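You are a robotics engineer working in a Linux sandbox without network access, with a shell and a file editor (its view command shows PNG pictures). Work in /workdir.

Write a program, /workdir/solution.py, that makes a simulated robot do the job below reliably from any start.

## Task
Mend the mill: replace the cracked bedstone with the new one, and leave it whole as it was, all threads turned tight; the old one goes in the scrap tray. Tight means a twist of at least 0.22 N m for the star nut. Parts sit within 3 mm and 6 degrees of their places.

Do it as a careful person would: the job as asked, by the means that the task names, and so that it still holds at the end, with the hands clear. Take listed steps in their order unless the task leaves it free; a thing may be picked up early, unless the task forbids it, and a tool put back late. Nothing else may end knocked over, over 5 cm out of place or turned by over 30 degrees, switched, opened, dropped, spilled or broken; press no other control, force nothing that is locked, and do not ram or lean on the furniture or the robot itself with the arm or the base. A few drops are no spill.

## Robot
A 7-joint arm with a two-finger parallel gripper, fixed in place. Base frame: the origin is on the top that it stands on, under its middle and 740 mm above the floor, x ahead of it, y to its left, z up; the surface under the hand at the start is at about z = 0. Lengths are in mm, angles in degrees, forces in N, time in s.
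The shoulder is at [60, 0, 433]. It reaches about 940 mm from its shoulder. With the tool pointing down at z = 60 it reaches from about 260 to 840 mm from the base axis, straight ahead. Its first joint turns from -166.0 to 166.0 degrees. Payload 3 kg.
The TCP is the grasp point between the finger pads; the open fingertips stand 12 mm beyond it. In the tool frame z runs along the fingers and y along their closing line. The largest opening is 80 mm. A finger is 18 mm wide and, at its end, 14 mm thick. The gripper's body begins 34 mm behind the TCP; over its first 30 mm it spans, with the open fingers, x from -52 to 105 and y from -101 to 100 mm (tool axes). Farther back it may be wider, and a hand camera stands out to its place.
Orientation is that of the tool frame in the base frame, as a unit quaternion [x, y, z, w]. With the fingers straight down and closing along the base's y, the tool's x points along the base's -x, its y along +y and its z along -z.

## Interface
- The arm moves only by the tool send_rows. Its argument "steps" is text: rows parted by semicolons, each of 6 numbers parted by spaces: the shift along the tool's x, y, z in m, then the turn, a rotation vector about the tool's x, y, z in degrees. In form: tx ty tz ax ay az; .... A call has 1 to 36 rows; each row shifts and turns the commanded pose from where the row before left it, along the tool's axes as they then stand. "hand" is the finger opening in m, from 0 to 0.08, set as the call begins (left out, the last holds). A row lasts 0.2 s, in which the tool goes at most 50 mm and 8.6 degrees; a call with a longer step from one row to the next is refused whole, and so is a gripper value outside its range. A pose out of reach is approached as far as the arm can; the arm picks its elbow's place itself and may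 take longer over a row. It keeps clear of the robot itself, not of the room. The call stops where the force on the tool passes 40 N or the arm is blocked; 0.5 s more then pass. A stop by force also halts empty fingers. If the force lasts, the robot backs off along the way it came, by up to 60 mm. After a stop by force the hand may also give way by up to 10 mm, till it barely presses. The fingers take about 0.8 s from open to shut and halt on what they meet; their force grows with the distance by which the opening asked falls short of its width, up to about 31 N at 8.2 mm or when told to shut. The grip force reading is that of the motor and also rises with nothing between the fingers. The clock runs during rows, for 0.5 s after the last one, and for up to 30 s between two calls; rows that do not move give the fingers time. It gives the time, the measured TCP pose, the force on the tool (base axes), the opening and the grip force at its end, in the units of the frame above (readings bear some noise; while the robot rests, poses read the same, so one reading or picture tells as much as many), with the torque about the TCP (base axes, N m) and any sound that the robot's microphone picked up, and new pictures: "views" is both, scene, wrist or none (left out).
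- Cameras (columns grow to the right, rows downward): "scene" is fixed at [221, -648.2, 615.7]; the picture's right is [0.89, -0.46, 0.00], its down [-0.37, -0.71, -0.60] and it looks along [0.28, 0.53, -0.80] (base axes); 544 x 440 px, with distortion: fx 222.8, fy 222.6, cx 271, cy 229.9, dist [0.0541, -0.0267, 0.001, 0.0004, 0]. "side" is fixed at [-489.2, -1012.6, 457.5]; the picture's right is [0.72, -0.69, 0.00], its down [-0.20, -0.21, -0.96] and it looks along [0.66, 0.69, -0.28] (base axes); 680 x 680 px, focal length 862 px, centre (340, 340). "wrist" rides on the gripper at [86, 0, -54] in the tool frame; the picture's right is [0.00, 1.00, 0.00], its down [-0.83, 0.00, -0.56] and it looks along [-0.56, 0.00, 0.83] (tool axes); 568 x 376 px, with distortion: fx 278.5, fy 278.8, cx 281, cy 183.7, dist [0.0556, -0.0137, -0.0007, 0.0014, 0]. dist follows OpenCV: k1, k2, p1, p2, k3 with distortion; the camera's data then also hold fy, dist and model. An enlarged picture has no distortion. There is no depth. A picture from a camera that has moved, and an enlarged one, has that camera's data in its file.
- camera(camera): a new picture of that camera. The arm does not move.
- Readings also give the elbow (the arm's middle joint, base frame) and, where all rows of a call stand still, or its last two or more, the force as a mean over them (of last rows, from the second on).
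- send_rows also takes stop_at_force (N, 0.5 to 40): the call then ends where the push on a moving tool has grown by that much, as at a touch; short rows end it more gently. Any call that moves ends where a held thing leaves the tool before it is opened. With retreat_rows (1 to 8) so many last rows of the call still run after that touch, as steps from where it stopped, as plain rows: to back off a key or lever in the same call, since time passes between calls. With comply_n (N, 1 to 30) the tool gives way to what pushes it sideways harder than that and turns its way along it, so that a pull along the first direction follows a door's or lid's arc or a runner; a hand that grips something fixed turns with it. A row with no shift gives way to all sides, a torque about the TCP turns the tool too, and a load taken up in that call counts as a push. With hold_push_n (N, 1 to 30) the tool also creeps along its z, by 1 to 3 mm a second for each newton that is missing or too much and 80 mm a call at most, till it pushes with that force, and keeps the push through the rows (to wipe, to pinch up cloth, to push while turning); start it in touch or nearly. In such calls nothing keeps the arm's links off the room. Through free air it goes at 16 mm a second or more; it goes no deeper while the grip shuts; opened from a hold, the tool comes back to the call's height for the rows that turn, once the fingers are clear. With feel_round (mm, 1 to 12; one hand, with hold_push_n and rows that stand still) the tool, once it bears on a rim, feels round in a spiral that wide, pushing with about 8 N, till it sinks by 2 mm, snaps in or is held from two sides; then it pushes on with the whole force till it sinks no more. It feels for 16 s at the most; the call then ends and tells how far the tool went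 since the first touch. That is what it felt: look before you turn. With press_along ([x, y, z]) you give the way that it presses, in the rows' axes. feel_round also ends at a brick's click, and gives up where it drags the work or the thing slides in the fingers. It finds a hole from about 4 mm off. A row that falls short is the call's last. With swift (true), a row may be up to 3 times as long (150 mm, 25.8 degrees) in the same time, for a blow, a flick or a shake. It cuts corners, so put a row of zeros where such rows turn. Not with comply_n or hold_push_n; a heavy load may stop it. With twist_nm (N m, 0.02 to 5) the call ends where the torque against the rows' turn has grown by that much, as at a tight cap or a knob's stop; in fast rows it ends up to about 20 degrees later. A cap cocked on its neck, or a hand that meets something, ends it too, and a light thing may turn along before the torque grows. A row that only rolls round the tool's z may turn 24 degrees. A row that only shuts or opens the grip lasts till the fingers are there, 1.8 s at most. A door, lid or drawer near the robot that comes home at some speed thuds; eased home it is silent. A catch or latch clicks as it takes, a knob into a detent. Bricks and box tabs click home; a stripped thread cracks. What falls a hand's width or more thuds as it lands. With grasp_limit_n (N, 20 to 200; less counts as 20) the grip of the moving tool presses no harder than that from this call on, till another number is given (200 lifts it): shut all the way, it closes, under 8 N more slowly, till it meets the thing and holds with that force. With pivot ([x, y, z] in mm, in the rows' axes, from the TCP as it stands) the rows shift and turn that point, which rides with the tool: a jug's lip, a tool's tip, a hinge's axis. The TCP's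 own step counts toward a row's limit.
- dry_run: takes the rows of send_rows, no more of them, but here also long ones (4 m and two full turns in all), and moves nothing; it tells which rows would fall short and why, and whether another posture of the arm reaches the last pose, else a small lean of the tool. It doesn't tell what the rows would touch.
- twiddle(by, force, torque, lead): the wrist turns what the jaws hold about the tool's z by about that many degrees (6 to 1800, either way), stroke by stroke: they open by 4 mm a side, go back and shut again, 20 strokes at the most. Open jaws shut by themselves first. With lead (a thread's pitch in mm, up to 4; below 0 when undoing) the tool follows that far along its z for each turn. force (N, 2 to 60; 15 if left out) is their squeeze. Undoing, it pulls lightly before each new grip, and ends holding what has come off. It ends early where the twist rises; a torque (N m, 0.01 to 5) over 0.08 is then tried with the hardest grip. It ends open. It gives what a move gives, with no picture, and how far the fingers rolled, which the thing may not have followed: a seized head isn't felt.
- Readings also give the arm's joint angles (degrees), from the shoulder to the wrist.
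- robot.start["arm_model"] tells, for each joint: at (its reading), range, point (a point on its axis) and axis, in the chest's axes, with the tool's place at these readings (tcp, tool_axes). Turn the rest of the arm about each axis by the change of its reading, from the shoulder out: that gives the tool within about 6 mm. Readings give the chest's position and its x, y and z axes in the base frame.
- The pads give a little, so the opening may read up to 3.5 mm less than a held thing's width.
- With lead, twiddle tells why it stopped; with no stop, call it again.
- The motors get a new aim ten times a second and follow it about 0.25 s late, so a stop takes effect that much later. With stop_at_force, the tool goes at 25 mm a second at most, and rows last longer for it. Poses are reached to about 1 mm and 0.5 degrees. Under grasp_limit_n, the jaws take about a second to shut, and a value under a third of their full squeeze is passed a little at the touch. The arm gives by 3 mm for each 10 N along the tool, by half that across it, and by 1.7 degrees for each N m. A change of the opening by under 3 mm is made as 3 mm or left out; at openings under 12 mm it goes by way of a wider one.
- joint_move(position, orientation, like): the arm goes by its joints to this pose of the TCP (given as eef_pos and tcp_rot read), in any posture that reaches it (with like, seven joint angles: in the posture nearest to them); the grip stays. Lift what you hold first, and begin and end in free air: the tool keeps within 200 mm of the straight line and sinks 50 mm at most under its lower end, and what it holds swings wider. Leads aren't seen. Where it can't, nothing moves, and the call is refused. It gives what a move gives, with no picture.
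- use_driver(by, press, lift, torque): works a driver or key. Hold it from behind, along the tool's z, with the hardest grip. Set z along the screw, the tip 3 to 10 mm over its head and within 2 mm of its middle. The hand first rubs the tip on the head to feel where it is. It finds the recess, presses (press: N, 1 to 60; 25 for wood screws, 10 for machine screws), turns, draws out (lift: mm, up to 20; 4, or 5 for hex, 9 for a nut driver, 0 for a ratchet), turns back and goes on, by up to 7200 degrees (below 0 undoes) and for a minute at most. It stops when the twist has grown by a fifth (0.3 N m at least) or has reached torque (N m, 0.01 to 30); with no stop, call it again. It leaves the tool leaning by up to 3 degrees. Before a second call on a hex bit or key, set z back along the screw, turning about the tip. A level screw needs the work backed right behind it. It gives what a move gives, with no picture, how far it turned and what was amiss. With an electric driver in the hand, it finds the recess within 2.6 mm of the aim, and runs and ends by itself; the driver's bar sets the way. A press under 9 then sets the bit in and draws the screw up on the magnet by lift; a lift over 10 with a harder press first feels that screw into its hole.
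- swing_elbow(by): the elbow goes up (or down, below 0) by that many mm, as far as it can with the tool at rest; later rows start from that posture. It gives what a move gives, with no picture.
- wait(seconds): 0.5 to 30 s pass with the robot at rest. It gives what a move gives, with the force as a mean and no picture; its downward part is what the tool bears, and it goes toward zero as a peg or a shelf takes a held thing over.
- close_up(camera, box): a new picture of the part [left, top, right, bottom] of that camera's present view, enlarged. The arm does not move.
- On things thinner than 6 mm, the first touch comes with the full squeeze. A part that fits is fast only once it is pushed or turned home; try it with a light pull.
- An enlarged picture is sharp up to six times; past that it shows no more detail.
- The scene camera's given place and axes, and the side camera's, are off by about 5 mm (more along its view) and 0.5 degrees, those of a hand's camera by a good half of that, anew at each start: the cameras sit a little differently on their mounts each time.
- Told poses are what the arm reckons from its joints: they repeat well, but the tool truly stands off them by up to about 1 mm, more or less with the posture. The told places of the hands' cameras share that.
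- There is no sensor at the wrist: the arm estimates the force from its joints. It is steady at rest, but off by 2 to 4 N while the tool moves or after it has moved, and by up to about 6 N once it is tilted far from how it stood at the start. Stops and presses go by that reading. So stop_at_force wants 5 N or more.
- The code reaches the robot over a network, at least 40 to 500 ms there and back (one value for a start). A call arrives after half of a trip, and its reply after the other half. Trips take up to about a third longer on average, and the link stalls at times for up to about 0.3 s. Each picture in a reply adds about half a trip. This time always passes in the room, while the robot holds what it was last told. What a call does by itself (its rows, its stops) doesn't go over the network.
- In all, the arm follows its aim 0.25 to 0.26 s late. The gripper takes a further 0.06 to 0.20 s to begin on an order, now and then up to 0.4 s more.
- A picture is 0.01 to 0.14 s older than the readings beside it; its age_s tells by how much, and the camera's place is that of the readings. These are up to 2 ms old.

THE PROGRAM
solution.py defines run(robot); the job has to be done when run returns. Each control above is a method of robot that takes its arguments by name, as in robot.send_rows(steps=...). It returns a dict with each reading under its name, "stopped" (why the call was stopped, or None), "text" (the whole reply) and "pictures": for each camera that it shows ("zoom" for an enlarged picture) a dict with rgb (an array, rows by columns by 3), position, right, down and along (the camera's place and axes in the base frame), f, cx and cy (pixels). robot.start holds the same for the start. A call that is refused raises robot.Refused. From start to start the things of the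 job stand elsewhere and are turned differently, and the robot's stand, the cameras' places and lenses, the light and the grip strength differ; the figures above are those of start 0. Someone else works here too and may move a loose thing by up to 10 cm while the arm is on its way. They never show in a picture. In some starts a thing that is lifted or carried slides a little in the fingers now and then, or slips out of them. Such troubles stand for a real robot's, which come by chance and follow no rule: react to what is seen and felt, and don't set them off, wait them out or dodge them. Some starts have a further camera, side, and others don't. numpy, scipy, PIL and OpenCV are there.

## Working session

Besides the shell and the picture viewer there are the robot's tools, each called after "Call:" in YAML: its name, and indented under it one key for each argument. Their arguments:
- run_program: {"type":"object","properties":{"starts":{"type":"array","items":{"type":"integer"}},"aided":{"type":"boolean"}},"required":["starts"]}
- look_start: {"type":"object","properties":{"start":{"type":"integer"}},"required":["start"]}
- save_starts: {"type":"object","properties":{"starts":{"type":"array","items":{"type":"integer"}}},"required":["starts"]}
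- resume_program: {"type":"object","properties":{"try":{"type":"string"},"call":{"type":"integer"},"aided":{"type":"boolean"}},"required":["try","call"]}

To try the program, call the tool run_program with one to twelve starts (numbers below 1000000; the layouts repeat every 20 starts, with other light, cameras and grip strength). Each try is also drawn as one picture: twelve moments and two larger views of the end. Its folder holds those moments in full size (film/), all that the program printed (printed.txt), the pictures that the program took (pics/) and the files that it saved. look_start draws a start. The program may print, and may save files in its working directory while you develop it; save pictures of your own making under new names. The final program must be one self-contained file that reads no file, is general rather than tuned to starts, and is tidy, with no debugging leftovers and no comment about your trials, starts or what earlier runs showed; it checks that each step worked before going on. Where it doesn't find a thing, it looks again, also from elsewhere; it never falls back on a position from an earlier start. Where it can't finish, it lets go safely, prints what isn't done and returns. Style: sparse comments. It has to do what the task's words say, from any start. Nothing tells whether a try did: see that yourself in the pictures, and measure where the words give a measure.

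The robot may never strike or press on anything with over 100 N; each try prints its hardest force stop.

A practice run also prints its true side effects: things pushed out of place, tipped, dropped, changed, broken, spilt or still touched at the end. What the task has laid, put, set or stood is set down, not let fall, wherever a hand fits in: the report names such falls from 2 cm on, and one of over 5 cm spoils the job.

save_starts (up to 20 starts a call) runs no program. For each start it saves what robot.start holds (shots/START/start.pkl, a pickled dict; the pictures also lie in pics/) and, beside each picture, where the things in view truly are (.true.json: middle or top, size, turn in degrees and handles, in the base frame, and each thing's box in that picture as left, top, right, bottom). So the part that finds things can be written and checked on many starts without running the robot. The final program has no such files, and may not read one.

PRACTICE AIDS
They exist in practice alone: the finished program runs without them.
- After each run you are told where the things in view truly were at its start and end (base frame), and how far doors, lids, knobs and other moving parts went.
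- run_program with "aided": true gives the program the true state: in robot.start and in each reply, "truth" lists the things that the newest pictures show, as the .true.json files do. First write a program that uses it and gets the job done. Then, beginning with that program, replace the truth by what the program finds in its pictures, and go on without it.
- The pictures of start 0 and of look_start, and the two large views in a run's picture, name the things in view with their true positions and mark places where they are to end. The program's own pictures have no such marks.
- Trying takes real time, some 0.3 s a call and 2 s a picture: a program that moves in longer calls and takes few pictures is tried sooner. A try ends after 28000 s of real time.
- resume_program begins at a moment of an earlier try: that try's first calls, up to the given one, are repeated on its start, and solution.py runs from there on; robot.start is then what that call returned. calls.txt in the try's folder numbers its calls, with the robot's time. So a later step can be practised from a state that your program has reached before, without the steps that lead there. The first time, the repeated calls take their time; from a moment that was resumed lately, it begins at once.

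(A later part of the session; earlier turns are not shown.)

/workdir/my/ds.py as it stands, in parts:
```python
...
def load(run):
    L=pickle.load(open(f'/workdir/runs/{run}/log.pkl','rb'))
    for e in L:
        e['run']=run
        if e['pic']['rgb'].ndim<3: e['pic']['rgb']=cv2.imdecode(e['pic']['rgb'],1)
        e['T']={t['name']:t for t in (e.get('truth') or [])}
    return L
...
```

```bash
cd /workdir && sed -n 625,808p runs/042_start252/trace.txt | grep -v PIC | cut -c1-165 | head -120
```

```text
> refit crank
  > pick crank
    > approach crank
      > reachable ([748.9,-12.9,20.0,93.3,-35.0],[748.9,-12.9,20.0,-86.7,45.0],[748.9,-12.9,20.0,93.3,-2.0],[748.9,-12.9,20.0,-86.7,0.0])
      < reachable [748.9,-12.9,20.0,93.3,-35.0] 
      471s step,hand [748.9,-12.9,225.0,93.3,-35.0] e [-0.3,1.0,0.6] F [0.4,1.3,-0.3] Tz -0.19 gap 46.5 sw 46 
      480s stop_at_force [748.9,-12.9,61.0,93.3,-35.0] e [-0.0,-0.1,0.7] F [-0.1,0.2,-0.1] Tz -0.09 gap 46.5 sw 12 
      482s step,stop_at_force [748.9,-12.9,55.0,93.3,-35.0] e [0.2,-0.6,1.0] F [-0.2,-0.1,0.2] Tz -0.05 gap 46.5 sw 12 
      482s views [748.9,-12.9,55.0,93.3,-35.0] e [0.2,-0.7,1.0] F [-0.1,-0.1,0.3] Tz -0.06 gap 46.5 sw 12 
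      > confirm crank .
        FIT crank [750.4,-41.1,11.7,-86.0,90.0,-90.0] support 0.81 ERR [-0.7,-1.8,0.7] yaw 0.0 true tilt 90
      < confirm True [750.4,-41.1,11.7,-86.0,90.0,-90.0]
      483s move [748.4,-14.2,50.0,94.0,-35.0] e [0.5,-0.5,0.8] F [1.8,0.6,0.2] Tz 0.04 gap 46.5 sw 12 
      485s stop_at_force [748.4,-14.2,26.0,94.0,-35.0] e [0.7,0.3,1.7] F [-0.8,0.7,2.6] Tz -0.1 gap 46.6 sw 11 
      486s step,stop_at_force [748.4,-14.2,25.8,94.0,-35.0] e [1.4,-0.5,0.0] F [-2.4,1.4,1.9] Tz -0.21 gap 46.4 sw 11 stopped in row 4: the force on the tool changed
    < approach False 
    487s move [748.4,-14.2,85.8,94.0,-35.0] e [0.6,0.1,0.0] F [0.6,1.1,0.9] Tz -0.02 gap 46.5 sw 11 
    > locate crank
      > find crank
        492s step [748.8,-41.0,260.0,-3.4,20.0] e [-0.4,1.1,0.1] F [-0.3,1.2,0.0] Tz -0.03 gap 46.5 sw 14 
        493s views [748.8,-41.0,260.0,-3.4,20.0] e [-0.5,1.2,-0.1] F [-0.3,1.1,0.0] Tz -0.03 gap 46.5 sw 14 
        SEARCH crank [846.8,-9.2,54.3,188.1,35.0,0.0] support 0.42 ERR [112.9,13.8,9.0] yaw 4.1 true tilt 90
        SEARCH crank [750.1,94.7,11.7,185.6,90.0,90.0] support 0.36 ERR [56.7,85.4,0.7] yaw 1.6 true tilt 90
        SEARCH crank [749.9,-40.0,11.7,-86.1,90.0,-90.0] support 0.67 ERR [-1.1,-0.6,0.7] yaw -0.1 true tilt 90
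        SEARCH crank [799.4,-12.3,54.3,2.2,35.0,0.0] support 0.37 ERR [107.5,14.6,9.0] yaw -1.8 true tilt 90
        SEARCH crank [777.8,-27.0,11.7,-86.2,90.0,90.0] support 0.35 ERR [100.6,17.4,0.7] yaw -0.2 true tilt 90
        SEARCH crank [750.3,-39.8,11.7,-86.4,90.0,-90.0] support 0.71 ERR [-0.7,-0.2,0.7] yaw -0.4 true tilt 90
      < find None [750.3,-39.8,11.7,-86.4,90.0,-90.0]
    < locate None [750.3,-39.8,11.7,-86.4,90.0,-90.0]
    > approach crank
      > reachable ([748.6,-12.9,20.0,93.6,-35.0],[748.6,-12.9,20.0,-86.4,45.0],[748.6,-12.9,20.0,93.6,-2.0],[748.6,-12.9,20.0,-86.4,0.0])
      < reachable [748.6,-12.9,20.0,93.6,-35.0] 
      508s step,hand [748.6,-12.9,225.0,93.6,-35.0] e [0.2,0.8,-0.6] F [0.2,0.0,-0.2] Tz -0.08 gap 46.5 sw 9 
      515s stop_at_force [748.6,-12.9,61.0,93.6,-35.0] e [0.3,0.5,-0.8] F [-0.2,0.5,-0.4] Tz -0.16 gap 46.5 sw 11 
      516s step,stop_at_force [748.6,-12.9,55.0,93.6,-35.0] e [0.4,0.1,-1.1] F [1.0,0.3,-0.4] Tz -0.03 gap 46.5 sw 11 
      517s views [748.6,-12.9,55.0,93.6,-35.0] e [0.2,0.2,-0.4] F [1.3,0.5,-1.2] Tz 0.02 gap 46.5 sw 11 
      > confirm crank .
        FIT crank [750.3,-40.8,11.7,-86.0,90.0,-90.0] support 0.80 ERR [-0.7,-1.4,0.7] yaw -0.0 true tilt 90
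      < confirm True [750.3,-40.8,11.7,-86.0,90.0,-90.0]
      518s move [748.4,-13.8,50.0,94.0,-35.0] e [-0.2,0.1,-0.9] F [0.1,1.2,-0.8] Tz -0.08 gap 46.5 sw 11 
      520s stop_at_force [748.4,-13.8,26.0,94.0,-35.0] e [-0.1,0.2,-0.6] F [-0.7,-0.1,-0.5] Tz -0.07 gap 46.5 sw 11 
      522s step,stop_at_force [748.4,-13.8,20.8,94.0,-35.0] e [1.6,0.1,0.0] F [-2.0,0.0,1.3] Tz -0.19 gap 46.4 sw 12 stopped in row 4: the force on the tool changed 
    < approach True 
    > grasp crank
      527s pause,hand [748.4,-13.8,20.8,94.0,-35.0] e [0.9,-0.3,-0.1] F [-0.3,1.1,0.5] Tz -0.06 gap 26.6 sw 12 
      > see_in_hand 3
        528s views [748.4,-13.8,20.8,94.0,-35.0] e [0.9,-0.4,-0.1] F [-0.5,1.0,0.7] Tz -0.06 gap 26.6 sw 12 
        FIT crank [749.6,-40.9,11.3,94.0,-92.7,-269.9] support 0.87 ERR [-0.4,-0.5,-0.0] yaw 0.1 true tilt 90
      < see_in_hand [27.3,-7.5,57.7,-269.9] 
    < grasp None Hold([27.4,0.0,-7.9],55.0,-270.0)
    > lift_off
      530s stop_at_force [748.4,-13.8,32.8,94.0,-35.0] e [0.1,-0.6,-0.4] F [-1.7,0.0,-4.1] Tz -0.27 gap 26.6 sw 12 
      531s step [748.4,-13.8,80.8,94.0,-35.0] e [0.4,0.7,-0.3] F [-0.3,0.8,-3.9] Tz -0.14 gap 26.6 sw 11 
    < lift_off None 
  < pick None 
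  > put_on
    > reachable ([500.2,49.1,121.0,-89.9,55.0],[500.1,67.6,121.0,90.1,55.0])
    < reachable [500.2,49.1,121.0,-89.9,55.0] 
    538s step [500.2,49.1,258.0,-89.9,55.0] e [-0.4,0.0,-0.9] F [0.6,0.2,-2.6] Tz -0.04 gap 26.6 sw 4 
    540s step [500.2,49.1,229.0,-89.9,55.0] e [2.5,-1.1,6.7] F [1.1,0.7,18.1] Tz -0.1 gap 26.6 sw 5 
    540s step [500.2,49.1,229.0,-89.9,55.0] e [0.1,-0.6,0.8] F [3.3,-0.9,19.4] Tz 0.01 gap 25.7 sw 6 
    > update_hold
      > see_in_hand 15
        541s views [500.2,49.1,229.0,-89.9,55.0] e [0.1,-0.7,0.7] F [3.3,-1.1,19.2] Tz 0.02 gap 25.7 sw 6 
        FIT crank [501.7,56.7,257.7,-89.9,11.3,-273.8] support 0.64 ERR [2.6,-9.5,1.5] yaw -21.7 true tilt 4
      < see_in_hand [27.7,-9.3,43.7,-273.8] 
    < update_hold None Hold([27.8,0.0,-9.8],41.0,-273.8)
    543s move [501.1,43.8,213.4,-86.1,41.0] e [-0.5,0.2,-0.2] F [-1.3,2.5,19.5] Tz -0.17 gap 25.7 sw 6 
    > pass_tip [501.1,43.8,200.9,-86.1,41.0]
      544s stop_at_force [501.1,43.8,206.9,-86.1,41.0] e [-0.9,0.4,0.4] F [-0.1,-0.5,19.8] Tz -0.1 gap 25.7 sw 6 
      545s step,stop_at_force [501.1,43.8,203.0,-86.1,41.0] e [-1.7,0.5,0.0] F [-0.5,-0.8,1.4] Tz -0.14 gap 25.7 sw 6 stopped in row 4: the force on the tool changed
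      546s move [501.2,42.5,206.5,-86.1,41.0] e [-2.7,1.3,-1.2] F [-0.9,0.5,-4.4] Tz -0.16 gap 25.7 sw 6 
      547s move [501.2,42.5,206.5,-86.1,41.0] e [0.9,-0.3,0.4] F [0.3,0.2,-3.7] Tz -0.09 gap 25.7 sw 6 
      548s step,stop_at_force [501.2,42.5,200.9,-86.1,41.0] e [0.3,-0.6,2.1] F [-1.8,0.9,3.1] Tz -0.12 gap 25.7 sw 6 
      550s move [501.0,45.1,204.4,-86.1,41.0] e [0.4,-0.7,-0.1] F [-0.7,0.6,-2.3] Tz -0.19 gap 25.7 sw 6 
      551s step,stop_at_force [501.0,45.1,200.9,-86.1,41.0] e [0.6,-0.4,2.2] F [-0.8,2.5,2.8] Tz -0.28 gap 25.7 sw 6 
      552s move [502.3,43.2,204.4,-86.1,41.0] e [-0.0,-0.7,0.3] F [-0.9,0.9,-3.5] Tz -0.3 gap 25.7 sw 6 
      553s step,stop_at_force [502.3,43.2,200.9,-86.1,41.0] e [0.6,-0.2,1.9] F [-0.1,1.3,1.5] Tz -0.13 gap 25.7 sw 6 
    < pass_tip True 
    > slide_home [501.1,43.8,152.4,-86.1,41.0]
      554s stop_at_force [502.3,43.2,202.8,-86.1,41.0] e [0.8,-0.7,0.0] F [-0.7,-0.5,-1.0] Tz -0.18 gap 25.7 sw 6 stopped in row 1: the force on the tool changed by 
      555s stop_at_force [502.3,43.2,202.8,-86.1,41.0] e [0.7,-1.0,0.0] F [-0.4,-1.8,-0.8] Tz -0.11 gap 25.7 sw 6 stopped in row 1: the force on the tool changed by 
      572s roll,pause,hold_push_n,press_along,feel_round [502.3,43.2,202.8,-86.1,41.0] e [3.8,-1.6,-0.8] F [0.9,3.7,7.5] Tz -0.34 gap 25.6 sw 6 
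      573s stop_at_force [506.1,41.6,201.9,-86.8,41.8] e [-0.5,-0.4,0.0] F [0.1,0.5,1.8] Tz -0.13 gap 25.6 sw 6 stopped in row 2: the force on the tool changed by as
      574s stop_at_force [506.1,41.6,201.6,-86.8,41.8] e [0.2,-0.6,0.0] F [-0.3,-0.8,0.6] Tz -0.23 gap 25.6 sw 6 stopped in row 1: the force on the tool changed by a
      592s roll,pause,hold_push_n,press_along,feel_round [506.1,41.6,201.6,-86.8,41.8] e [-3.3,-1.9,0.1] F [0.2,2.2,7.4] Tz -0.14 gap 25.7 sw 6 
      593s stop_at_force [502.8,39.7,201.6,-85.0,41.5] e [-0.5,-0.1,0.0] F [-0.2,0.6,2.1] Tz -0.05 gap 25.7 sw 6 stopped in row 2: the force on the tool changed by a
      594s stop_at_force [502.8,39.7,201.7,-85.0,41.5] e [-0.3,-0.8,0.0] F [-0.7,0.0,3.0] Tz -0.05 gap 25.7 sw 6 stopped in row 1: the force on the tool changed by a
      611s roll,pause,hold_push_n,press_along,feel_round [502.8,39.7,201.7,-85.0,41.5] e [0.0,0.3,-0.1] F [-0.5,2.3,9.5] Tz -0.07 gap 25.7 sw 6 
      612s stop_at_force [502.8,40.0,201.7,-83.7,41.2] e [-0.2,-0.5,0.0] F [0.8,1.4,1.7] Tz -0.12 gap 25.7 sw 6 stopped in row 2: the force on the tool changed by as
      613s stop_at_force [502.8,40.0,201.5,-83.7,41.2] e [-0.4,-1.1,0.0] F [-0.9,-0.3,1.4] Tz -0.03 gap 25.7 sw 6 stopped in row 1: the force on the tool changed by 
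      630s roll,pause,hold_push_n,press_along,feel_round [502.8,40.0,201.5,-83.7,41.2] e [0.0,-0.9,0.0] F [0.1,2.0,6.8] Tz -0.09 gap 25.7 sw 6 
      632s stop_at_force [502.8,39.1,201.4,-84.0,41.2] e [0.4,-0.1,0.0] F [0.0,0.5,0.1] Tz -0.08 gap 25.7 sw 6 stopped in row 2: the force on the tool changed by as 
      632s stop_at_force [502.8,39.1,201.5,-84.0,41.2] e [0.5,-0.2,0.0] F [-0.4,0.5,0.0] Tz -0.05 gap 25.7 sw 6 stopped in row 1: the force on the tool changed by as
    < slide_home False 
    > lift_off
      634s stop_at_force [502.8,39.1,213.5,-84.0,41.2] e [-0.5,1.5,-0.8] F [0.7,1.1,-4.2] Tz -0.1 gap 25.7 sw 5 
      635s step [502.8,39.1,261.5,-84.0,41.2] e [0.0,0.7,-1.0] F [0.1,0.4,-3.9] Tz -0.04 gap 25.7 sw 3 
    < lift_off None 
    > update_hold
      > see_in_hand 15
        636s views [502.8,39.1,261.5,-84.0,41.2] e [0.1,0.8,-1.1] F [-0.1,0.4,-3.7] Tz -0.04 gap 25.7 sw 3 
        FIT crank [500.2,60.4,287.7,-84.0,2.7,-260.7] support 0.49 ERR [-1.2,5.9,-0.0] yaw -8.7 true tilt 15
      < see_in_hand [33.5,-7.0,38.5,-260.7] 
    < update_hold None Hold([33.7,0.0,-7.5],35.9,-260.7)
    638s move [496.5,35.7,213.2,-99.2,35.9] e [0.5,1.1,-0.7] F [1.2,1.9,-2.7] Tz 0.0 gap 25.7 sw 5 
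    639s move [496.5,35.7,213.2,-99.2,35.9] e [-0.6,0.1,-0.8] F [0.9,0.6,-3.2] Tz -0.1 gap 25.7 sw 5 
    > pass_tip [496.5,35.7,200.7,-99.2,35.9]
      639s stop_at_force [496.5,35.7,206.7,-99.2,35.9] e [-0.2,0.1,-0.5] F [0.3,-0.4,-2.2] Tz -0.16 gap 25.7 sw 5 
      641s step,stop_at_force [496.5,35.7,200.7,-99.2,35.9] e [-0.2,-0.4,2.1] F [-1.3,0.3,6.0] Tz -0.07 gap 25.7 sw 5 
      642s move [496.3,34.5,204.2,-99.2,35.9] e [-0.6,0.2,-0.1] F [0.3,0.6,-2.3] Tz -0.07 gap 25.7 sw 5 
      643s step,stop_at_force [496.3,34.5,200.7,-99.2,35.9] e [-0.2,-0.1,2.1] F [0.1,0.8,6.6] Tz -0.01 gap 25.7 sw 5 
      644s move [496.7,37.0,204.2,-99.2,35.9] e [-0.8,-0.4,-0.1] F [0.6,-0.4,-2.9] Tz -0.14 gap 25.7 sw 5 
      645s step,stop_at_force [496.7,37.0,200.7,-99.2,35.9] e [-0.3,-0.7,2.2] F [-0.1,0.1,3.9] Tz -0.09 gap 25.7 sw 5 
      646s move [497.5,34.9,204.2,-99.2,35.9] e [-0.5,-0.6,-0.8] F [-0.2,0.3,-3.5] Tz -0.13 gap 25.7 sw 5 
      647s step,stop_at_force [497.5,34.9,200.7,-99.2,35.9] e [-0.1,-0.6,2.3] F [-0.1,0.2,2.5] Tz -0.1 gap 25.7 sw 5 
      648s move [495.5,36.6,204.2,-99.2,35.9] e [-1.1,-0.5,-0.7] F [-1.2,-0.3,-4.0] Tz -0.1 gap 25.7 sw 5 
      649s step,stop_at_force [495.5,36.6,200.7,-99.2,35.9] e [-0.3,-0.7,2.1] F [-2.0,-0.5,3.0] Tz -0.16 gap 25.7 sw 5 
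      650s move [497.7,36.2,204.2,-99.2,35.9] e [-0.6,-0.5,-0.1] F [-1.1,0.6,-1.9] Tz -0.17 gap 25.7 sw 5 
      652s step,stop_at_force [497.7,36.2,200.7,-99.2,35.9] e [-0.3,-0.5,2.2] F [0.8,3.2,4.8] Tz -0.18 gap 25.7 sw 5 
```

```bash
cd /workdir && grep -n "> refit\|> scrap" runs/042_start257/trace.txt; awk '/> refit runner/{f=1} f' runs/042_start257/trace.txt | grep -v PIC | cut -c1-175 | head -60
```

```text
353:> scrap
406:> scrap
500:> refit new bedstone
559:> refit new bedstone
624:> refit runner stone
> refit runner stone
  > pick runner stone
    > approach runner stone
      > reachable ([397.3,-212.7,20.0,-89.8,45.0],[397.3,-212.7,20.0,-104.8,45.0],[397.3,-212.7,20.0,-74.8,45.0],[397.3,-212.7,20.0,-59.8,45.0],[397.3,-212.7,20.0,-119.8,45.0]
      < reachable [397.3,-212.7,20.0,-89.8,45.0] 
      485s step,hand [397.3,-212.7,225.0,-89.8,45.0] e [0.6,-1.3,0.7] F [1.4,0.6,0.6] Tz -0.03 gap 79.0 sw 11 
      486s step,hand [397.3,-212.7,225.0,-89.8,45.0] e [0.1,0.5,0.3] F [1.0,-0.3,0.0] Tz -0.04 gap 79.0 sw 11 
      487s step,hand [397.3,-212.7,110.0,-89.8,45.0] e [0.1,0.7,-0.3] F [-0.2,-0.3,1.0] Tz -0.11 gap 79.0 sw 21 
      490s stop_at_force [397.3,-212.7,61.0,-89.8,45.0] e [0.1,0.8,-0.4] F [1.1,-1.0,0.8] Tz 0.07 gap 79.0 sw 24 
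      491s step,stop_at_force [397.3,-212.7,55.0,-89.8,45.0] e [0.4,0.3,-0.6] F [0.8,-1.3,1.2] Tz 0.02 gap 79.0 sw 24 
      492s views [397.3,-212.7,55.0,-89.8,45.0] e [0.3,0.4,-0.5] F [0.8,-1.3,1.2] Tz 0.02 gap 79.0 sw 24 
      > confirm runner stone .
        FIT runner [397.2,-212.4,20.0,-15.0,0.0,0.0] support 0.91 ERR [0.2,-0.4,0.0] yaw -0.0 true tilt 0
      < confirm True [397.2,-212.4,20.0,-15.0,0.0,0.0]
      493s move [397.2,-212.4,50.0,-89.8,45.0] e [0.5,-0.0,-0.1] F [1.9,-0.6,1.5] Tz 0.12 gap 79.0 sw 24 
      494s stop_at_force [397.2,-212.4,26.0,-89.8,45.0] e [-0.2,0.5,-0.6] F [1.2,0.4,1.1] Tz 0.17 gap 79.0 sw 24 
      496s step,stop_at_force [397.2,-212.4,24.5,-89.8,45.0] e [0.3,-0.2,0.0] F [0.8,0.5,3.1] Tz 0.05 gap 79.0 sw 24 stopped in row 4: the force on the tool changed by as much
    < approach False 
    497s move [397.2,-212.4,84.5,-89.8,45.0] e [0.2,0.9,-0.3] F [1.0,-0.4,0.2] Tz -0.17 gap 79.0 sw 23 
    > locate runner stone
      > find runner stone
        500s step [397.2,-212.4,260.0,-32.2,20.0] e [-0.1,0.6,-0.7] F [1.1,0.1,-0.1] Tz -0.08 gap 79.0 sw 3 
        501s views [397.2,-212.4,260.0,-32.2,20.0] e [-0.1,0.4,-0.7] F [1.2,0.2,0.0] Tz -0.09 gap 79.0 sw 3 
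        SEARCH runner [397.6,-212.7,20.0,165.1,0.0,0.0] support 0.84 ERR [0.6,-0.7,0.0] yaw 0.1 true tilt 0
        SEARCH runner [397.5,-212.5,-2.7,133.4,180.0,0.0] support 0.84 ERR [0.5,-0.5,-0.7] yaw -31.6 true tilt 0
        SEARCH runner [388.9,-211.1,28.0,167.7,90.0,0.0] support 0.43 ERR [2.7,-1.5,19.0] yaw 2.7 true tilt 0
        SEARCH runner [397.9,-212.6,20.0,-14.9,0.0,0.0] support 0.88 ERR [0.9,-0.6,0.0] yaw 0.1 true tilt 0
        SEARCH runner [397.9,-212.5,-2.7,10.8,180.0,0.0] support 0.86 ERR [0.9,-0.5,-0.7] yaw 25.8 true tilt 0
        SEARCH runner [388.4,-212.1,28.0,-16.0,90.0,0.0] support 0.37 ERR [-19.2,2.9,19.0] yaw -1.0 true tilt 0
      < find None [397.9,-212.6,20.0,-14.9,0.0,0.0]
    < locate None [397.9,-212.6,20.0,-14.9,0.0,0.0]
    > approach runner stone
      > reachable ([397.9,-212.6,20.0,-89.8,45.0],[397.9,-212.6,20.0,-104.8,45.0],[397.9,-212.6,20.0,-74.8,45.0],[397.9,-212.6,20.0,-59.8,45.0],[397.9,-212.6,20.0,-119.8,45.0]
      < reachable [397.9,-212.6,20.0,-89.8,45.0] 
      508s step,hand [397.9,-212.6,225.0,-89.8,45.0] e [1.1,0.2,-0.3] F [0.6,-0.4,1.1] Tz -0.05 gap 79.0 sw 14 
      510s step,hand [397.9,-212.6,110.0,-89.8,45.0] e [0.3,0.1,-1.1] F [0.5,-0.5,1.4] Tz 0.06 gap 79.0 sw 22 
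      512s stop_at_force [397.9,-212.6,61.0,-89.8,45.0] e [0.3,0.6,-0.9] F [1.8,-0.9,1.5] Tz 0.24 gap 79.0 sw 24 
      514s step,stop_at_force [397.9,-212.6,55.0,-89.8,45.0] e [0.2,0.4,-0.9] F [1.8,-0.5,0.5] Tz 0.15 gap 79.0 sw 24 
      514s views [397.9,-212.6,55.0,-89.8,45.0] e [0.1,0.4,-0.8] F [1.8,-0.4,0.5] Tz 0.14 gap 79.0 sw 24 
      > confirm runner stone .
        FIT runner [397.1,-212.2,20.0,-15.0,0.0,0.0] support 0.91 ERR [0.1,-0.2,-0.0] yaw 0.0 true tilt 0
      < confirm True [397.1,-212.2,20.0,-15.0,0.0,0.0]
      515s move [397.1,-212.2,50.0,-89.8,45.0] e [0.0,0.2,-0.7] F [1.4,0.0,0.1] Tz 0.09 gap 79.0 sw 24 
      517s stop_at_force [397.1,-212.2,26.0,-89.8,45.0] e [0.3,0.5,-0.8] F [1.2,-0.7,1.6] Tz 0.14 gap 79.0 sw 25 
      518s step,stop_at_force [397.1,-212.2,24.6,-89.8,45.0] e [0.8,-0.2,0.0] F [1.3,-0.5,1.7] Tz 0.03 gap 79.0 sw 25 stopped in row 3: the force on the tool changed by as muc
    < approach False 
    519s move [397.1,-212.2,84.6,-89.8,45.0] e [-0.1,0.7,0.4] F [0.6,-1.0,-1.4] Tz -0.24 gap 79.0 sw 24 
    > locate runner stone
      > find runner stone
        522s step [397.1,-212.2,260.0,-32.2,20.0] e [0.2,-0.0,-0.5] F [1.0,1.6,-0.7] Tz -0.06 gap 79.0 sw 3 
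        523s views [397.1,-212.2,260.0,-32.2,20.0] e [0.1,-0.1,-0.2] F [0.6,1.3,-0.5] Tz -0.08 gap 79.0 sw 3 
        SEARCH runner [397.6,-212.7,20.0,-14.7,0.0,0.0] support 0.84 ERR [0.6,-0.7,0.0] yaw 0.3 true tilt 0
        SEARCH runner [397.5,-212.5,-2.7,126.8,180.0,0.0] support 0.85 ERR [0.5,-0.5,-0.7] yaw -38.2 true tilt 0
        SEARCH runner [392.7,-211.8,28.0,160.4,90.0,0.0] support 0.40 ERR [6.0,-3.5,19.0] yaw -4.6 true tilt 0
        SEARCH runner [398.0,-212.7,20.0,-14.8,0.0,0.0] support 0.88 ERR [1.0,-0.7,0.0] yaw 0.2 true tilt 0
        SEARCH runner [398.0,-212.6,-2.7,144.9,180.0,0.0] support 0.86 ERR [1.0,-0.6,-0.7] yaw -20.1 true tilt 0
        SEARCH runner [388.5,-212.1,28.0,-16.4,90.0,0.0] support 0.36 ERR [-19.1,3.0,19.0] yaw -1.4 true tilt 0
      < find None [398.0,-212.7,20.0,-14.8,0.0,0.0]
    < locate None [398.0,-212.7,20.0,-14.8,0.0,0.0]
    > approach runner stone
```

View /workdir/runs/042_start257/film.png

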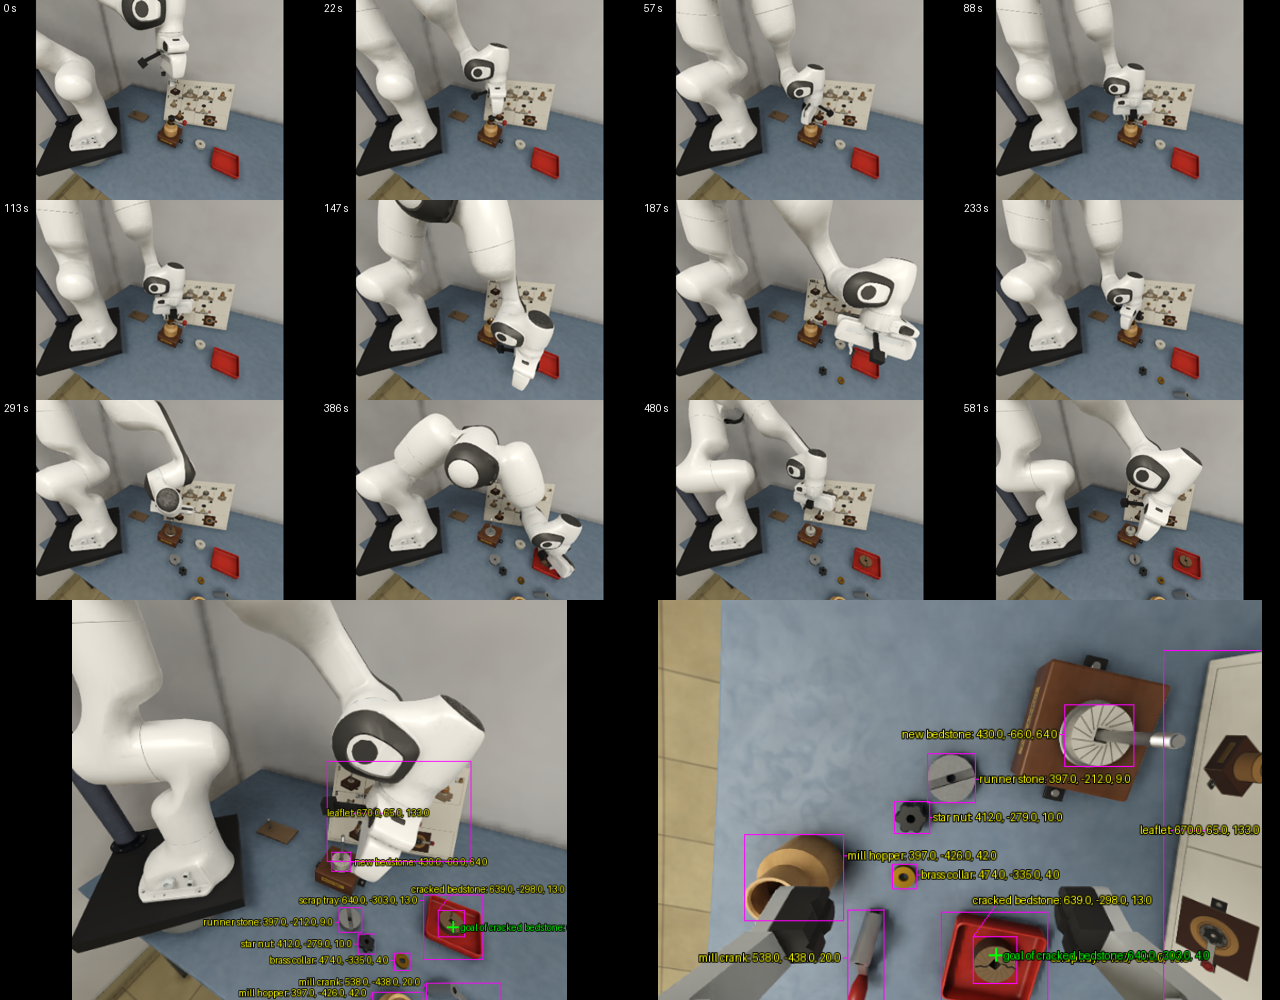

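```bash
cd /workdir && grep -n "confirm True\|> confirm\|> take_off\|< reachable" runs/042_start257/trace.txt | head -24 | cut -c1-150; grep -n "FIT nut" runs/042_start257/trace.txt | cut -c1-170; python - <<'E'
import pickle
L=pickle.load(open('runs/042_start257/log.pkl','rb'))
last=None
for i,it in enumerate(L):
    t={x['name']:x for x in it['truth'] or []}
    if 'star nut' in t:
        c=tuple(round(v) for v in (t['star nut'].get('centre') or t['star nut']['top']))
        if c!=last: print(i,it['tag'],it['clock'],c,[round(v) for v in it['eef']])
        last=c
E
```

```text
50:> take_off star nut
113:    < reachable [459.0,-319.7,15.0,-44.8,0.0] 
132:      > confirm star nut .
134:      < confirm True [458.9,-318.5,15.0,-43.9,0.0,0.0]
138:> take_off collar
150:      < reachable [429.9,-65.2,161.5,-44.8,0.0] 
166:    < reachable [480.4,-382.7,14.5,-89.8,0.0] 
191:> take_off collar
193:> take_off crank
205:      < reachable [429.9,-65.2,148.0,-45.4,0.0] 
221:    < reachable [522.2,-424.8,54.5,-44.8,35.0] 
240:      > confirm crank .
242:      < confirm True [523.5,-422.6,54.3,-44.4,35.0,0.0]
246:> take_off hopper
258:      < reachable [429.9,-65.2,136.0,-44.8,0.0] 
275:    < reachable [395.7,-426.3,86.6,-89.8,0.0] 
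294:      > confirm hopper .
296:      < confirm True [396.7,-426.6,86.0,-89.8,0.0,0.0]
300:> take_off runner stone
312:      < reachable [429.9,-65.2,92.5,-119.8,45.0] 
328:    < reachable [395.0,-214.0,19.5,-89.8,45.0] 
347:      > confirm runner stone .
349:      < confirm True [397.3,-212.7,20.0,-14.9,0.0,0.0]
365:      < reachable [429.9,-65.2,74.5,-119.8,45.0] 
56:      FIT nut [429.6,-64.6,169.5,-44.9,0.0,0.0] support 0.67 ERR [-0.4,0.4,0.5] yaw 0.1 true tilt 0
121:          FIT nut [457.9,-318.2,104.7,-44.8,0.6,0.8] support 0.70 ERR [-1.2,0.8,0.7] yaw 0.0 true tilt 0
133:        FIT nut [458.9,-318.5,15.0,-43.9,0.0,0.0] support 0.76 ERR [-0.1,-0.5,0.0] yaw 0.1 true tilt 0
0 sweep 0.8 (430, -65, 164) [385, -87, 422]
10 see_in_hand 147.5 (459, -319, 99) [459, -319, 105]
11 set_down 158.4 (459, -318, 10) [459, -318, 115]
13 look_down_on 183.3 (411, -276, 10) [481, -361, 260]
23 set_down 285.1 (411, -277, 10) [396, -215, 124]
44 look_down_on 500.6 (411, -278, 10) [397, -212, 259]
50 look_down_on 547.1 (411, -279, 10) [398, -212, 260]
53 look_down_on 572.2 (412, -279, 10) [398, -212, 260]
```

```bash
cd /workdir && grep -n "> refit\|> scrap" runs/042_start254/trace.txt | tr '\n' ' '; awk '/> refit crank/{n++} n>=2' runs/042_start254/trace.txt | grep -v "PIC\|SEARCH" | cut -c1-175 | head -70
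```

```text
418:> scrap 471:> scrap 615:> refit new bedstone 674:> refit new bedstone 740:> refit runner stone 804:> refit hopper 870:> refit crank 958:> refit crank 1016:> refit crank 1074:> refit crank 1132:> refit crank 1190:> refit crank 1248:> refit crank 1306:> refit crank 1364:> refit crank > refit crank
  > pick crank
    > approach crank
      > reachable ([620.6,130.3,20.0,231.3,0.0],[620.6,130.3,20.0,51.3,-2.0],[620.6,130.3,20.0,231.3,45.0],[620.6,130.3,20.0,51.3,-35.0])
      < reachable [620.6,130.3,20.0,231.3,0.0] 
      821s step,hand [620.6,130.3,225.0,231.3,0.0] e [-0.2,-0.3,0.5] F [0.9,-0.4,0.5] Tz 0.17 gap 46.0 sw 10 
      823s step,hand [620.6,130.3,110.0,231.3,0.0] e [0.2,0.0,0.4] F [1.1,1.3,1.0] Tz 0.21 gap 46.0 sw 19 
      825s stop_at_force [620.6,130.3,61.0,231.3,0.0] e [0.4,-0.3,0.2] F [0.7,0.4,0.6] Tz 0.24 gap 46.0 sw 19 
      827s step,stop_at_force [620.6,130.3,55.0,231.3,0.0] e [0.2,-0.4,0.5] F [1.0,0.7,0.7] Tz 0.25 gap 46.0 sw 20 
      828s views [620.6,130.3,55.0,231.3,0.0] e [0.2,-0.5,0.7] F [1.0,0.6,0.7] Tz 0.24 gap 46.0 sw 20 
      > confirm crank .
        FIT crank [603.6,108.1,11.7,-128.1,90.0,-90.0] support 0.69 ERR [-0.7,0.5,0.7] yaw -0.1 true tilt 90
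      < confirm True [603.6,108.1,11.7,-128.1,90.0,-90.0]
      829s move [620.2,129.3,50.0,231.9,0.0] e [-0.1,-0.1,0.2] F [1.3,1.4,0.8] Tz 0.32 gap 46.0 sw 20 
      830s stop_at_force [620.2,129.3,26.0,231.9,0.0] e [-0.1,-0.5,-0.5] F [1.4,0.5,0.3] Tz 0.25 gap 46.0 sw 20 
      832s step,stop_at_force [620.2,129.3,20.0,231.9,0.0] e [0.4,-0.4,0.9] F [0.9,0.4,0.0] Tz 0.23 gap 46.0 sw 20 
    < approach True 
    > grasp crank
      833s pause,hand [620.2,129.3,20.0,231.9,0.0] e [0.4,-0.5,0.1] F [0.7,1.0,0.0] Tz 0.31 gap 23.2 sw 20 
      > see_in_hand 3
        834s views [620.2,129.3,20.0,231.9,0.0] e [0.4,-0.5,0.1] F [0.7,1.0,0.0] Tz 0.32 gap 23.2 sw 20 
        FIT crank [603.6,107.7,11.6,231.9,89.8,-450.2] support 0.70 ERR [-0.6,1.1,0.7] yaw -0.2 true tilt 90
      < see_in_hand [-27.1,8.3,-89.8,-450.2] 
    < grasp None Hold([-26.9,-0.0,9.2],-90.0,-450.0)
    > lift_off
      836s stop_at_force [620.2,129.3,32.0,231.9,0.0] e [0.3,-0.9,-0.1] F [1.4,0.7,-1.4] Tz 0.11 gap 23.2 sw 20 
      837s step [620.2,129.3,80.0,231.9,0.0] e [-0.0,-0.2,0.1] F [1.1,0.6,-1.2] Tz 0.12 gap 23.2 sw 20 
    < lift_off None 
  < pick None 
  > stand_up
    > reachable .
    < reachable [700.0,158.5,54.3,-44.9,0.0] 
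    847s step [700.0,158.5,258.0,-44.9,0.0] e [-0.0,0.4,0.1] F [0.9,-0.2,-1.4] Tz 0.2 gap 23.2 sw 7 
    849s step [700.0,158.5,124.3,-44.9,0.0] e [-0.4,-0.0,-0.1] F [0.6,-0.1,-0.9] Tz 0.19 gap 23.2 sw 9 
    853s stop_at_force [700.0,158.5,33.3,-44.9,0.0] e [-0.0,-0.3,0.7] F [-0.2,-0.4,-0.1] Tz 0.22 gap 23.2 sw 9 
    856s step,stop_at_force [700.0,158.5,19.6,-44.9,0.0] e [0.7,0.1,0.0] F [-0.4,-0.2,0.6] Tz 0.1 gap 23.2 sw 9 stopped in row 13: the force on the tool changed by as much 
    > recover
      858s pause,hand [700.0,158.5,19.6,-44.9,0.0] e [0.7,0.1,-0.1] F [0.2,0.1,0.0] Tz 0.13 gap 46.2 sw 9 
      860s step [700.0,158.5,130.0,-44.9,0.0] e [-0.5,0.2,-0.6] F [1.1,0.7,-0.4] Tz 0.05 gap 46.2 sw 9 
      > locate crank
        > find crank
          862s step [719.8,139.7,260.0,12.0,20.0] e [-0.5,0.4,0.2] F [0.5,-0.3,0.1] Tz 0.1 gap 46.2 sw 1 
          863s views [719.8,139.7,260.0,12.0,20.0] e [-0.5,0.5,0.2] F [0.6,-0.3,0.3] Tz 0.14 gap 46.2 sw 1 
        < find None [720.2,139.6,11.7,-404.9,90.0,-90.0]
      < locate None [720.2,139.6,11.7,-404.9,90.0,-90.0]
    < recover None 
  < stand_up None 
< refit False 
> refit crank
  > pick crank
    > approach crank
      > reachable ([701.1,158.7,20.0,-44.9,0.0],[701.1,158.7,20.0,135.1,-2.0],[701.1,158.7,20.0,135.1,-35.0],[701.1,158.7,20.0,-44.9,45.0])
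      < reachable [701.1,158.7,20.0,-44.9,0.0] 
      878s step,hand [701.1,158.7,225.0,-44.9,0.0] e [-0.1,0.1,0.0] F [1.2,-0.3,0.3] Tz 0.12 gap 46.2 sw 7 
      879s step,hand [701.1,158.7,110.0,-44.9,0.0] e [-0.1,-0.5,0.1] F [0.2,0.6,1.5] Tz 0.2 gap 46.2 sw 8 
      882s stop_at_force [701.1,158.7,61.0,-44.9,0.0] e [-0.6,-0.4,-0.4] F [0.3,1.2,0.9] Tz 0.19 gap 46.2 sw 8 
      883s step,stop_at_force [701.1,158.7,55.0,-44.9,0.0] e [0.2,-0.2,0.8] F [0.6,0.8,1.2] Tz 0.26 gap 46.2 sw 8 
      884s views [701.1,158.7,55.0,-44.9,0.0] e [0.0,0.0,-0.4] F [0.8,0.9,1.1] Tz 0.23 gap 46.2 sw 8 
      > confirm crank .
        FIT crank [718.8,139.9,11.7,-404.9,90.0,-90.0] support 0.66 ERR [-1.6,1.0,0.7] yaw 0.1 true tilt 90
      < confirm True [718.8,139.9,11.7,-404.9,90.0,-90.0]
      885s move [699.7,159.0,50.0,-44.9,0.0] e [0.1,-0.6,0.3] F [-0.1,0.7,0.6] Tz 0.22 gap 46.2 sw 8 
      886s stop_at_force [699.7,159.0,26.0,-44.9,0.0] e [-0.5,-0.3,0.1] F [0.1,1.2,1.3] Tz 0.18 gap 46.2 sw 8 
      888s step,stop_at_force [699.7,159.0,20.0,-44.9,0.0] e [-0.1,-0.3,-0.6] F [0.3,0.7,1.2] Tz 0.22 gap 46.2 sw 8 
    < approach True 
    > grasp crank
      889s pause,hand [699.7,159.0,20.0,-44.9,0.0] e [-0.0,-0.2,0.2] F [-0.2,0.2,0.8] Tz 0.21 gap 23.2 sw 8 
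      > see_in_hand 3
        890s views [699.7,159.0,20.0,-44.9,0.0] e [-0.0,-0.2,0.2] F [-0.7,0.0,1.0] Tz 0.21 gap 23.2 sw 8 
        FIT crank [718.9,139.3,11.3,-44.9,89.8,-450.4] support 0.64 ERR [-1.5,0.4,0.6] yaw -0.3 true tilt 90
```

```bash
cd /workdir && cat runs/042_start254/printed.txt | tail -8 | cut -c1-600; tail -3 runs/042_start254/calls.txt | cut -c1-300; sed -n 740,869p runs/042_start254/trace.txt | grep -v "PIC\|SEARCH" | grep -A14 "> pass_tip" | cut -c1-170
```

```text
Stopped: a step fails again and again. Not done: fitting the crank, fitting the collar, fitting the star nut, screwing the star nut down, tightening the star nut.
609 1199.5 s close_up
610 1204.5 s send_rows
611 1205.7 s send_rows
    > pass_tip [350.1,107.7,183.1,-90.3,45.0]
      664s stop_at_force [350.1,107.7,189.1,-90.3,45.0] e [-0.4,-0.3,-0.6] F [-0.1,1.7,-1.0] Tz 0.05 gap 55.5 sw 3 
      666s step,stop_at_force [350.1,107.7,183.1,-90.3,45.0] e [0.3,-0.3,-0.4] F [0.5,1.4,-1.8] Tz 0.01 gap 55.5 sw 3 
    < pass_tip True 
    > slide_home [350.1,107.7,92.1,-90.3,45.0]
      670s stop_at_force [350.1,107.7,98.1,-90.3,45.0] e [-0.1,0.2,0.0] F [0.6,4.5,0.7] Tz 0.01 gap 55.5 sw 4 
      672s step,stop_at_force [350.1,107.7,92.1,-90.3,45.0] e [-0.1,0.2,0.0] F [-0.2,2.4,0.0] Tz 0.0 gap 55.5 sw 4 stopped in row 7: the force on the tool changed by as m
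    < slide_home True 
    673s pause,hand [350.1,107.7,92.1,-90.3,45.0] e [-0.9,-0.8,-0.1] F [-0.5,1.3,-0.9] Tz -0.05 gap 79.5 sw 4 
  < put_on None 
  675s step [350.1,107.7,225.0,-90.3,45.0] e [-0.1,-0.4,0.3] F [-0.5,2.3,-1.8] Tz -0.06 gap 79.5 sw 3 
  > locate runner stone
    > see_on_spindle runner stone
      677s step [350.1,108.2,225.0,-89.9,0.0] e [0.1,0.2,0.3] F [1.8,0.4,0.7] Tz 0.14 gap 79.5 sw 11 
      678s views [350.1,108.2,225.0,-89.9,0.0] e [0.0,-0.3,0.5] F [2.1,0.1,0.9] Tz 0.18 gap 79.5 sw 11 
--
    > pass_tip [349.7,108.2,249.3,0.1,0.0]
      707s stop_at_force [349.7,108.2,255.3,0.1,0.0] e [-0.4,0.8,0.0] F [0.8,0.5,-0.4] Tz 0.0 gap 53.2 sw 18 
      709s step,stop_at_force [349.7,108.2,249.3,0.1,0.0] e [-0.0,0.5,0.0] F [1.1,0.9,-0.3] Tz 0.15 gap 53.2 sw 17 
    < pass_tip True 
    > slide_home [349.7,108.2,135.8,0.1,0.0]
      714s stop_at_force [349.7,108.2,141.8,0.1,0.0] e [-0.4,0.4,0.1] F [-0.1,0.6,0.0] Tz 0.19 gap 53.2 sw 9 
      715s step,stop_at_force [349.7,108.2,137.1,0.1,0.0] e [-1.0,-0.1,0.0] F [0.4,-0.3,1.8] Tz 0.21 gap 53.2 sw 10 stopped in row 5: the force on the tool changed by as 
    < slide_home True 
    716s pause,hand [349.7,108.2,137.1,0.1,0.0] e [-0.2,0.4,0.1] F [0.8,-0.3,0.9] Tz 0.17 gap 77.2 sw 10 
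  < put_on None 
  718s step [349.7,108.2,225.0,0.1,0.0] e [-0.5,0.3,0.1] F [0.6,1.3,-1.3] Tz 0.16 gap 77.2 sw 16 
  > locate hopper
    > see_on_spindle hopper
      719s step [350.1,108.2,225.0,0.1,0.0] e [-0.5,0.5,0.1] F [0.6,1.2,-1.5] Tz 0.16 gap 77.2 sw 16 
      720s views [350.1,108.2,225.0,0.1,0.0] e [-0.5,0.4,0.1] F [0.6,1.2,-1.4] Tz 0.16 gap 77.2 sw 16 
```

```bash
cd /workdir && sed -n 471,614p runs/042_start254/trace.txt | grep -v "PIC\|SEARCH" | grep "reachable\|stopped\|approach\|FIT tray\|FIT old\|grasp" | cut -c1-185 | head -40; echo; awk '/> scrap/{n++} n>=2' runs/042_start255/trace.txt | grep "reachable\|stopped\|approach\|FIT tray\|FIT old\|grasp" | cut -c1-185 | head -20
```

```text
    > approach cracked bedstone
      > reachable ([570.8,8.4,20.0,195.1,0.0],[570.8,8.4,20.0,15.1,0.0],[570.8,8.4,20.0,0.1,0.0],[570.8,8.4,20.0,180.1,0.0],[570.8,8.4,20.0,30.1,0.0],[570.8,8.4,20.0,210.1,0.0],[570.8,8
      < reachable [570.8,8.4,20.0,195.1,0.0] 
        FIT old [567.8,7.3,20.0,-15.8,0.0,0.0] support 0.47 ERR [-2.2,-0.7,-4.0] yaw 3.2 true tilt 0
    < approach False 
    > approach cracked bedstone
      > reachable ([570.6,8.7,20.0,195.1,0.0],[570.6,8.7,20.0,15.1,0.0],[570.6,8.7,20.0,0.1,0.0],[570.6,8.7,20.0,180.1,0.0],[570.6,8.7,20.0,-89.9,45.0],[570.6,8.7,20.0,-14.9,0.0],[570.6
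      < reachable [570.6,8.7,20.0,195.1,0.0] 
        FIT old [567.9,7.1,20.0,-18.3,0.0,0.0] support 0.48 ERR [-2.1,-0.9,-4.0] yaw 0.7 true tilt 0
    < approach False 
    > approach cracked bedstone
      > reachable ([570.5,8.7,20.0,195.1,0.0],[570.5,8.7,20.0,15.1,0.0],[570.5,8.7,20.0,0.1,0.0],[570.5,8.7,20.0,180.1,0.0],[570.5,8.7,20.0,-89.9,45.0],[570.5,8.7,20.0,210.1,0.0],[570.5
      < reachable [570.5,8.7,20.0,195.1,0.0] 
        FIT old [568.1,7.2,20.0,-16.1,0.0,0.0] support 0.48 ERR [-1.9,-0.8,-4.0] yaw 2.9 true tilt 0
    < approach False 
    > approach cracked bedstone
      > reachable ([570.7,8.8,20.0,15.1,0.0],[570.7,8.8,20.0,195.1,0.0],[570.7,8.8,20.0,180.1,0.0],[570.7,8.8,20.0,0.1,0.0],[570.7,8.8,20.0,-89.9,45.0],[570.7,8.8,20.0,-14.9,0.0],[570.7
      < reachable [570.7,8.8,20.0,15.1,0.0] 
        FIT old [571.5,8.3,20.0,-19.1,0.0,0.0] support 0.62 ERR [1.5,0.3,-4.0] yaw -0.1 true tilt 0
    < approach True 
    > grasp cracked bedstone
        FIT old [570.8,5.5,23.8,15.1,-0.2,-35.5] support 0.76 ERR [-0.2,0.5,-0.2] yaw -0.5 true tilt 0
    < grasp None Hold([-0.6,0.0,-0.5],0.0,-34.1)
    > reachable ([585.0,-18.2,23.5,115.4,0.0],[584.5,-17.1,23.5,-64.6,0.0],[585.1,-18.1,23.5,130.4,0.0],[584.4,-17.2,23.5,-49.6,0.0],[585.2,-18.0,23.5,145.4,0.0],[584.3,-17.3,23.5,-34.6
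    < reachable [585.0,-18.2,23.5,115.4,0.0] 
          FIT old [585.9,-19.7,117.5,115.4,-0.4,-41.7] support 0.81 ERR [-0.1,-0.6,0.5] yaw -5.3 true tilt 1
      545s step,stop_at_force [584.5,-19.1,19.6,115.4,0.0] e [-0.3,-1.1,0.0] F [0.5,1.0,-0.2] Tz 0.15 gap 58.0 sw 5 stopped in row 9: the force on the tool changed by as much a
        FIT old [586.4,-19.5,24.0,78.8,0.0,0.0] support 0.91 ERR [0.4,0.5,0.0] yaw -0.2 true tilt 0
      FIT tray [579.7,-7.9,0.0,25.1,0.0,0.0] support 0.35 ERR [-27.3,-11.9,-13.0] yaw 0.1 true tilt 0

    > approach cracked bedstone
      > reachable ([766.0,148.9,20.0,0.1,45.0],[766.0,148.9,20.0,0.1,0.0],[766.0,148.9,20.0,180.1,0.0],[766.0,148.9,20.0,-14.9,0.0],[766.0,148.9,20.0,165.1,0.0],[766.0,148.9,20.0,195.1,
      < reachable [766.0,148.9,20.0,0.1,0.0] 
        FIT old [766.2,148.2,20.0,318.5,0.0,0.0] support 0.76 ERR [1.2,-0.8,-4.0] yaw -0.5 true tilt 180
      383s stop_at_force [766.2,148.2,36.5,0.1,0.0] e [0.4,-0.4,0.0] F [-3.7,-1.1,0.6] Tz -0.19 gap 79.6 sw 2 stopped in row 1: the force on the tool changed by as much a
      384s stop_at_force [766.2,148.2,36.4,0.1,0.0] e [1.2,-0.6,0.0] F [-2.4,-2.2,2.7] Tz 0.0 gap 79.6 sw 2 stopped in row 1: the force on the tool changed by as much a
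    < approach False 
    > approach cracked bedstone
      > reachable ([767.5,149.3,20.0,0.1,45.0],[767.5,149.3,20.0,180.1,0.0],[767.5,149.3,20.0,0.1,0.0],[767.5,149.3,20.0,-14.9,0.0],[767.5,149.3,20.0,165.1,0.0],[767.5,149.3,20.0,195.1,
      < reachable [767.5,149.3,20.0,180.1,0.0] 
        FIT old [764.5,147.5,20.0,319.1,0.0,0.0] support 0.80 ERR [-2.5,-1.5,-4.0] yaw 0.1 true tilt 180
      412s stop_at_force [764.5,147.5,36.7,180.1,0.0] e [0.5,-0.5,0.0] F [-1.5,-2.0,3.0] Tz 0.01 gap 79.6 sw 11 stopped in row 1: the force on the tool changed by as much a
      414s stop_at_force [764.5,147.5,36.3,180.1,0.0] e [0.6,-0.3,0.0] F [-2.0,-0.9,-0.3] Tz -0.01 gap 79.6 sw 12 stopped in row 1: the force on the tool changed by as much a
    < approach False 
    > approach cracked bedstone
      > reachable ([769.1,149.5,20.0,-89.9,0.0],[769.1,149.5,20.0,90.1,0.0],[769.1,149.5,20.0,0.1,0.0],[769.1,149.5,20.0,180.1,0.0],[769.1,149.5,20.0,0.1,45.0],[769.1,149.5,20.0,-104.9,
      < reachable [769.1,149.5,20.0,-89.9,0.0] 
        FIT old [767.3,146.9,20.0,319.7,0.0,0.0] support 0.63 ERR [-0.7,-2.1,-4.0] yaw -0.3 true tilt 180
      444s stop_at_force [767.3,146.9,36.7,-89.9,0.0] e [-0.3,1.1,0.0] F [-2.5,0.1,1.7] Tz -0.17 gap 79.6 sw 21 stopped in row 1: the force on the tool changed by as much a
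      446s stop_at_force [767.3,146.9,36.7,-89.9,0.0] e [1.0,0.7,0.0] F [-3.2,0.0,2.0] Tz -0.07 gap 79.6 sw 21 stopped in row 1: the force on the tool changed by as much a
```

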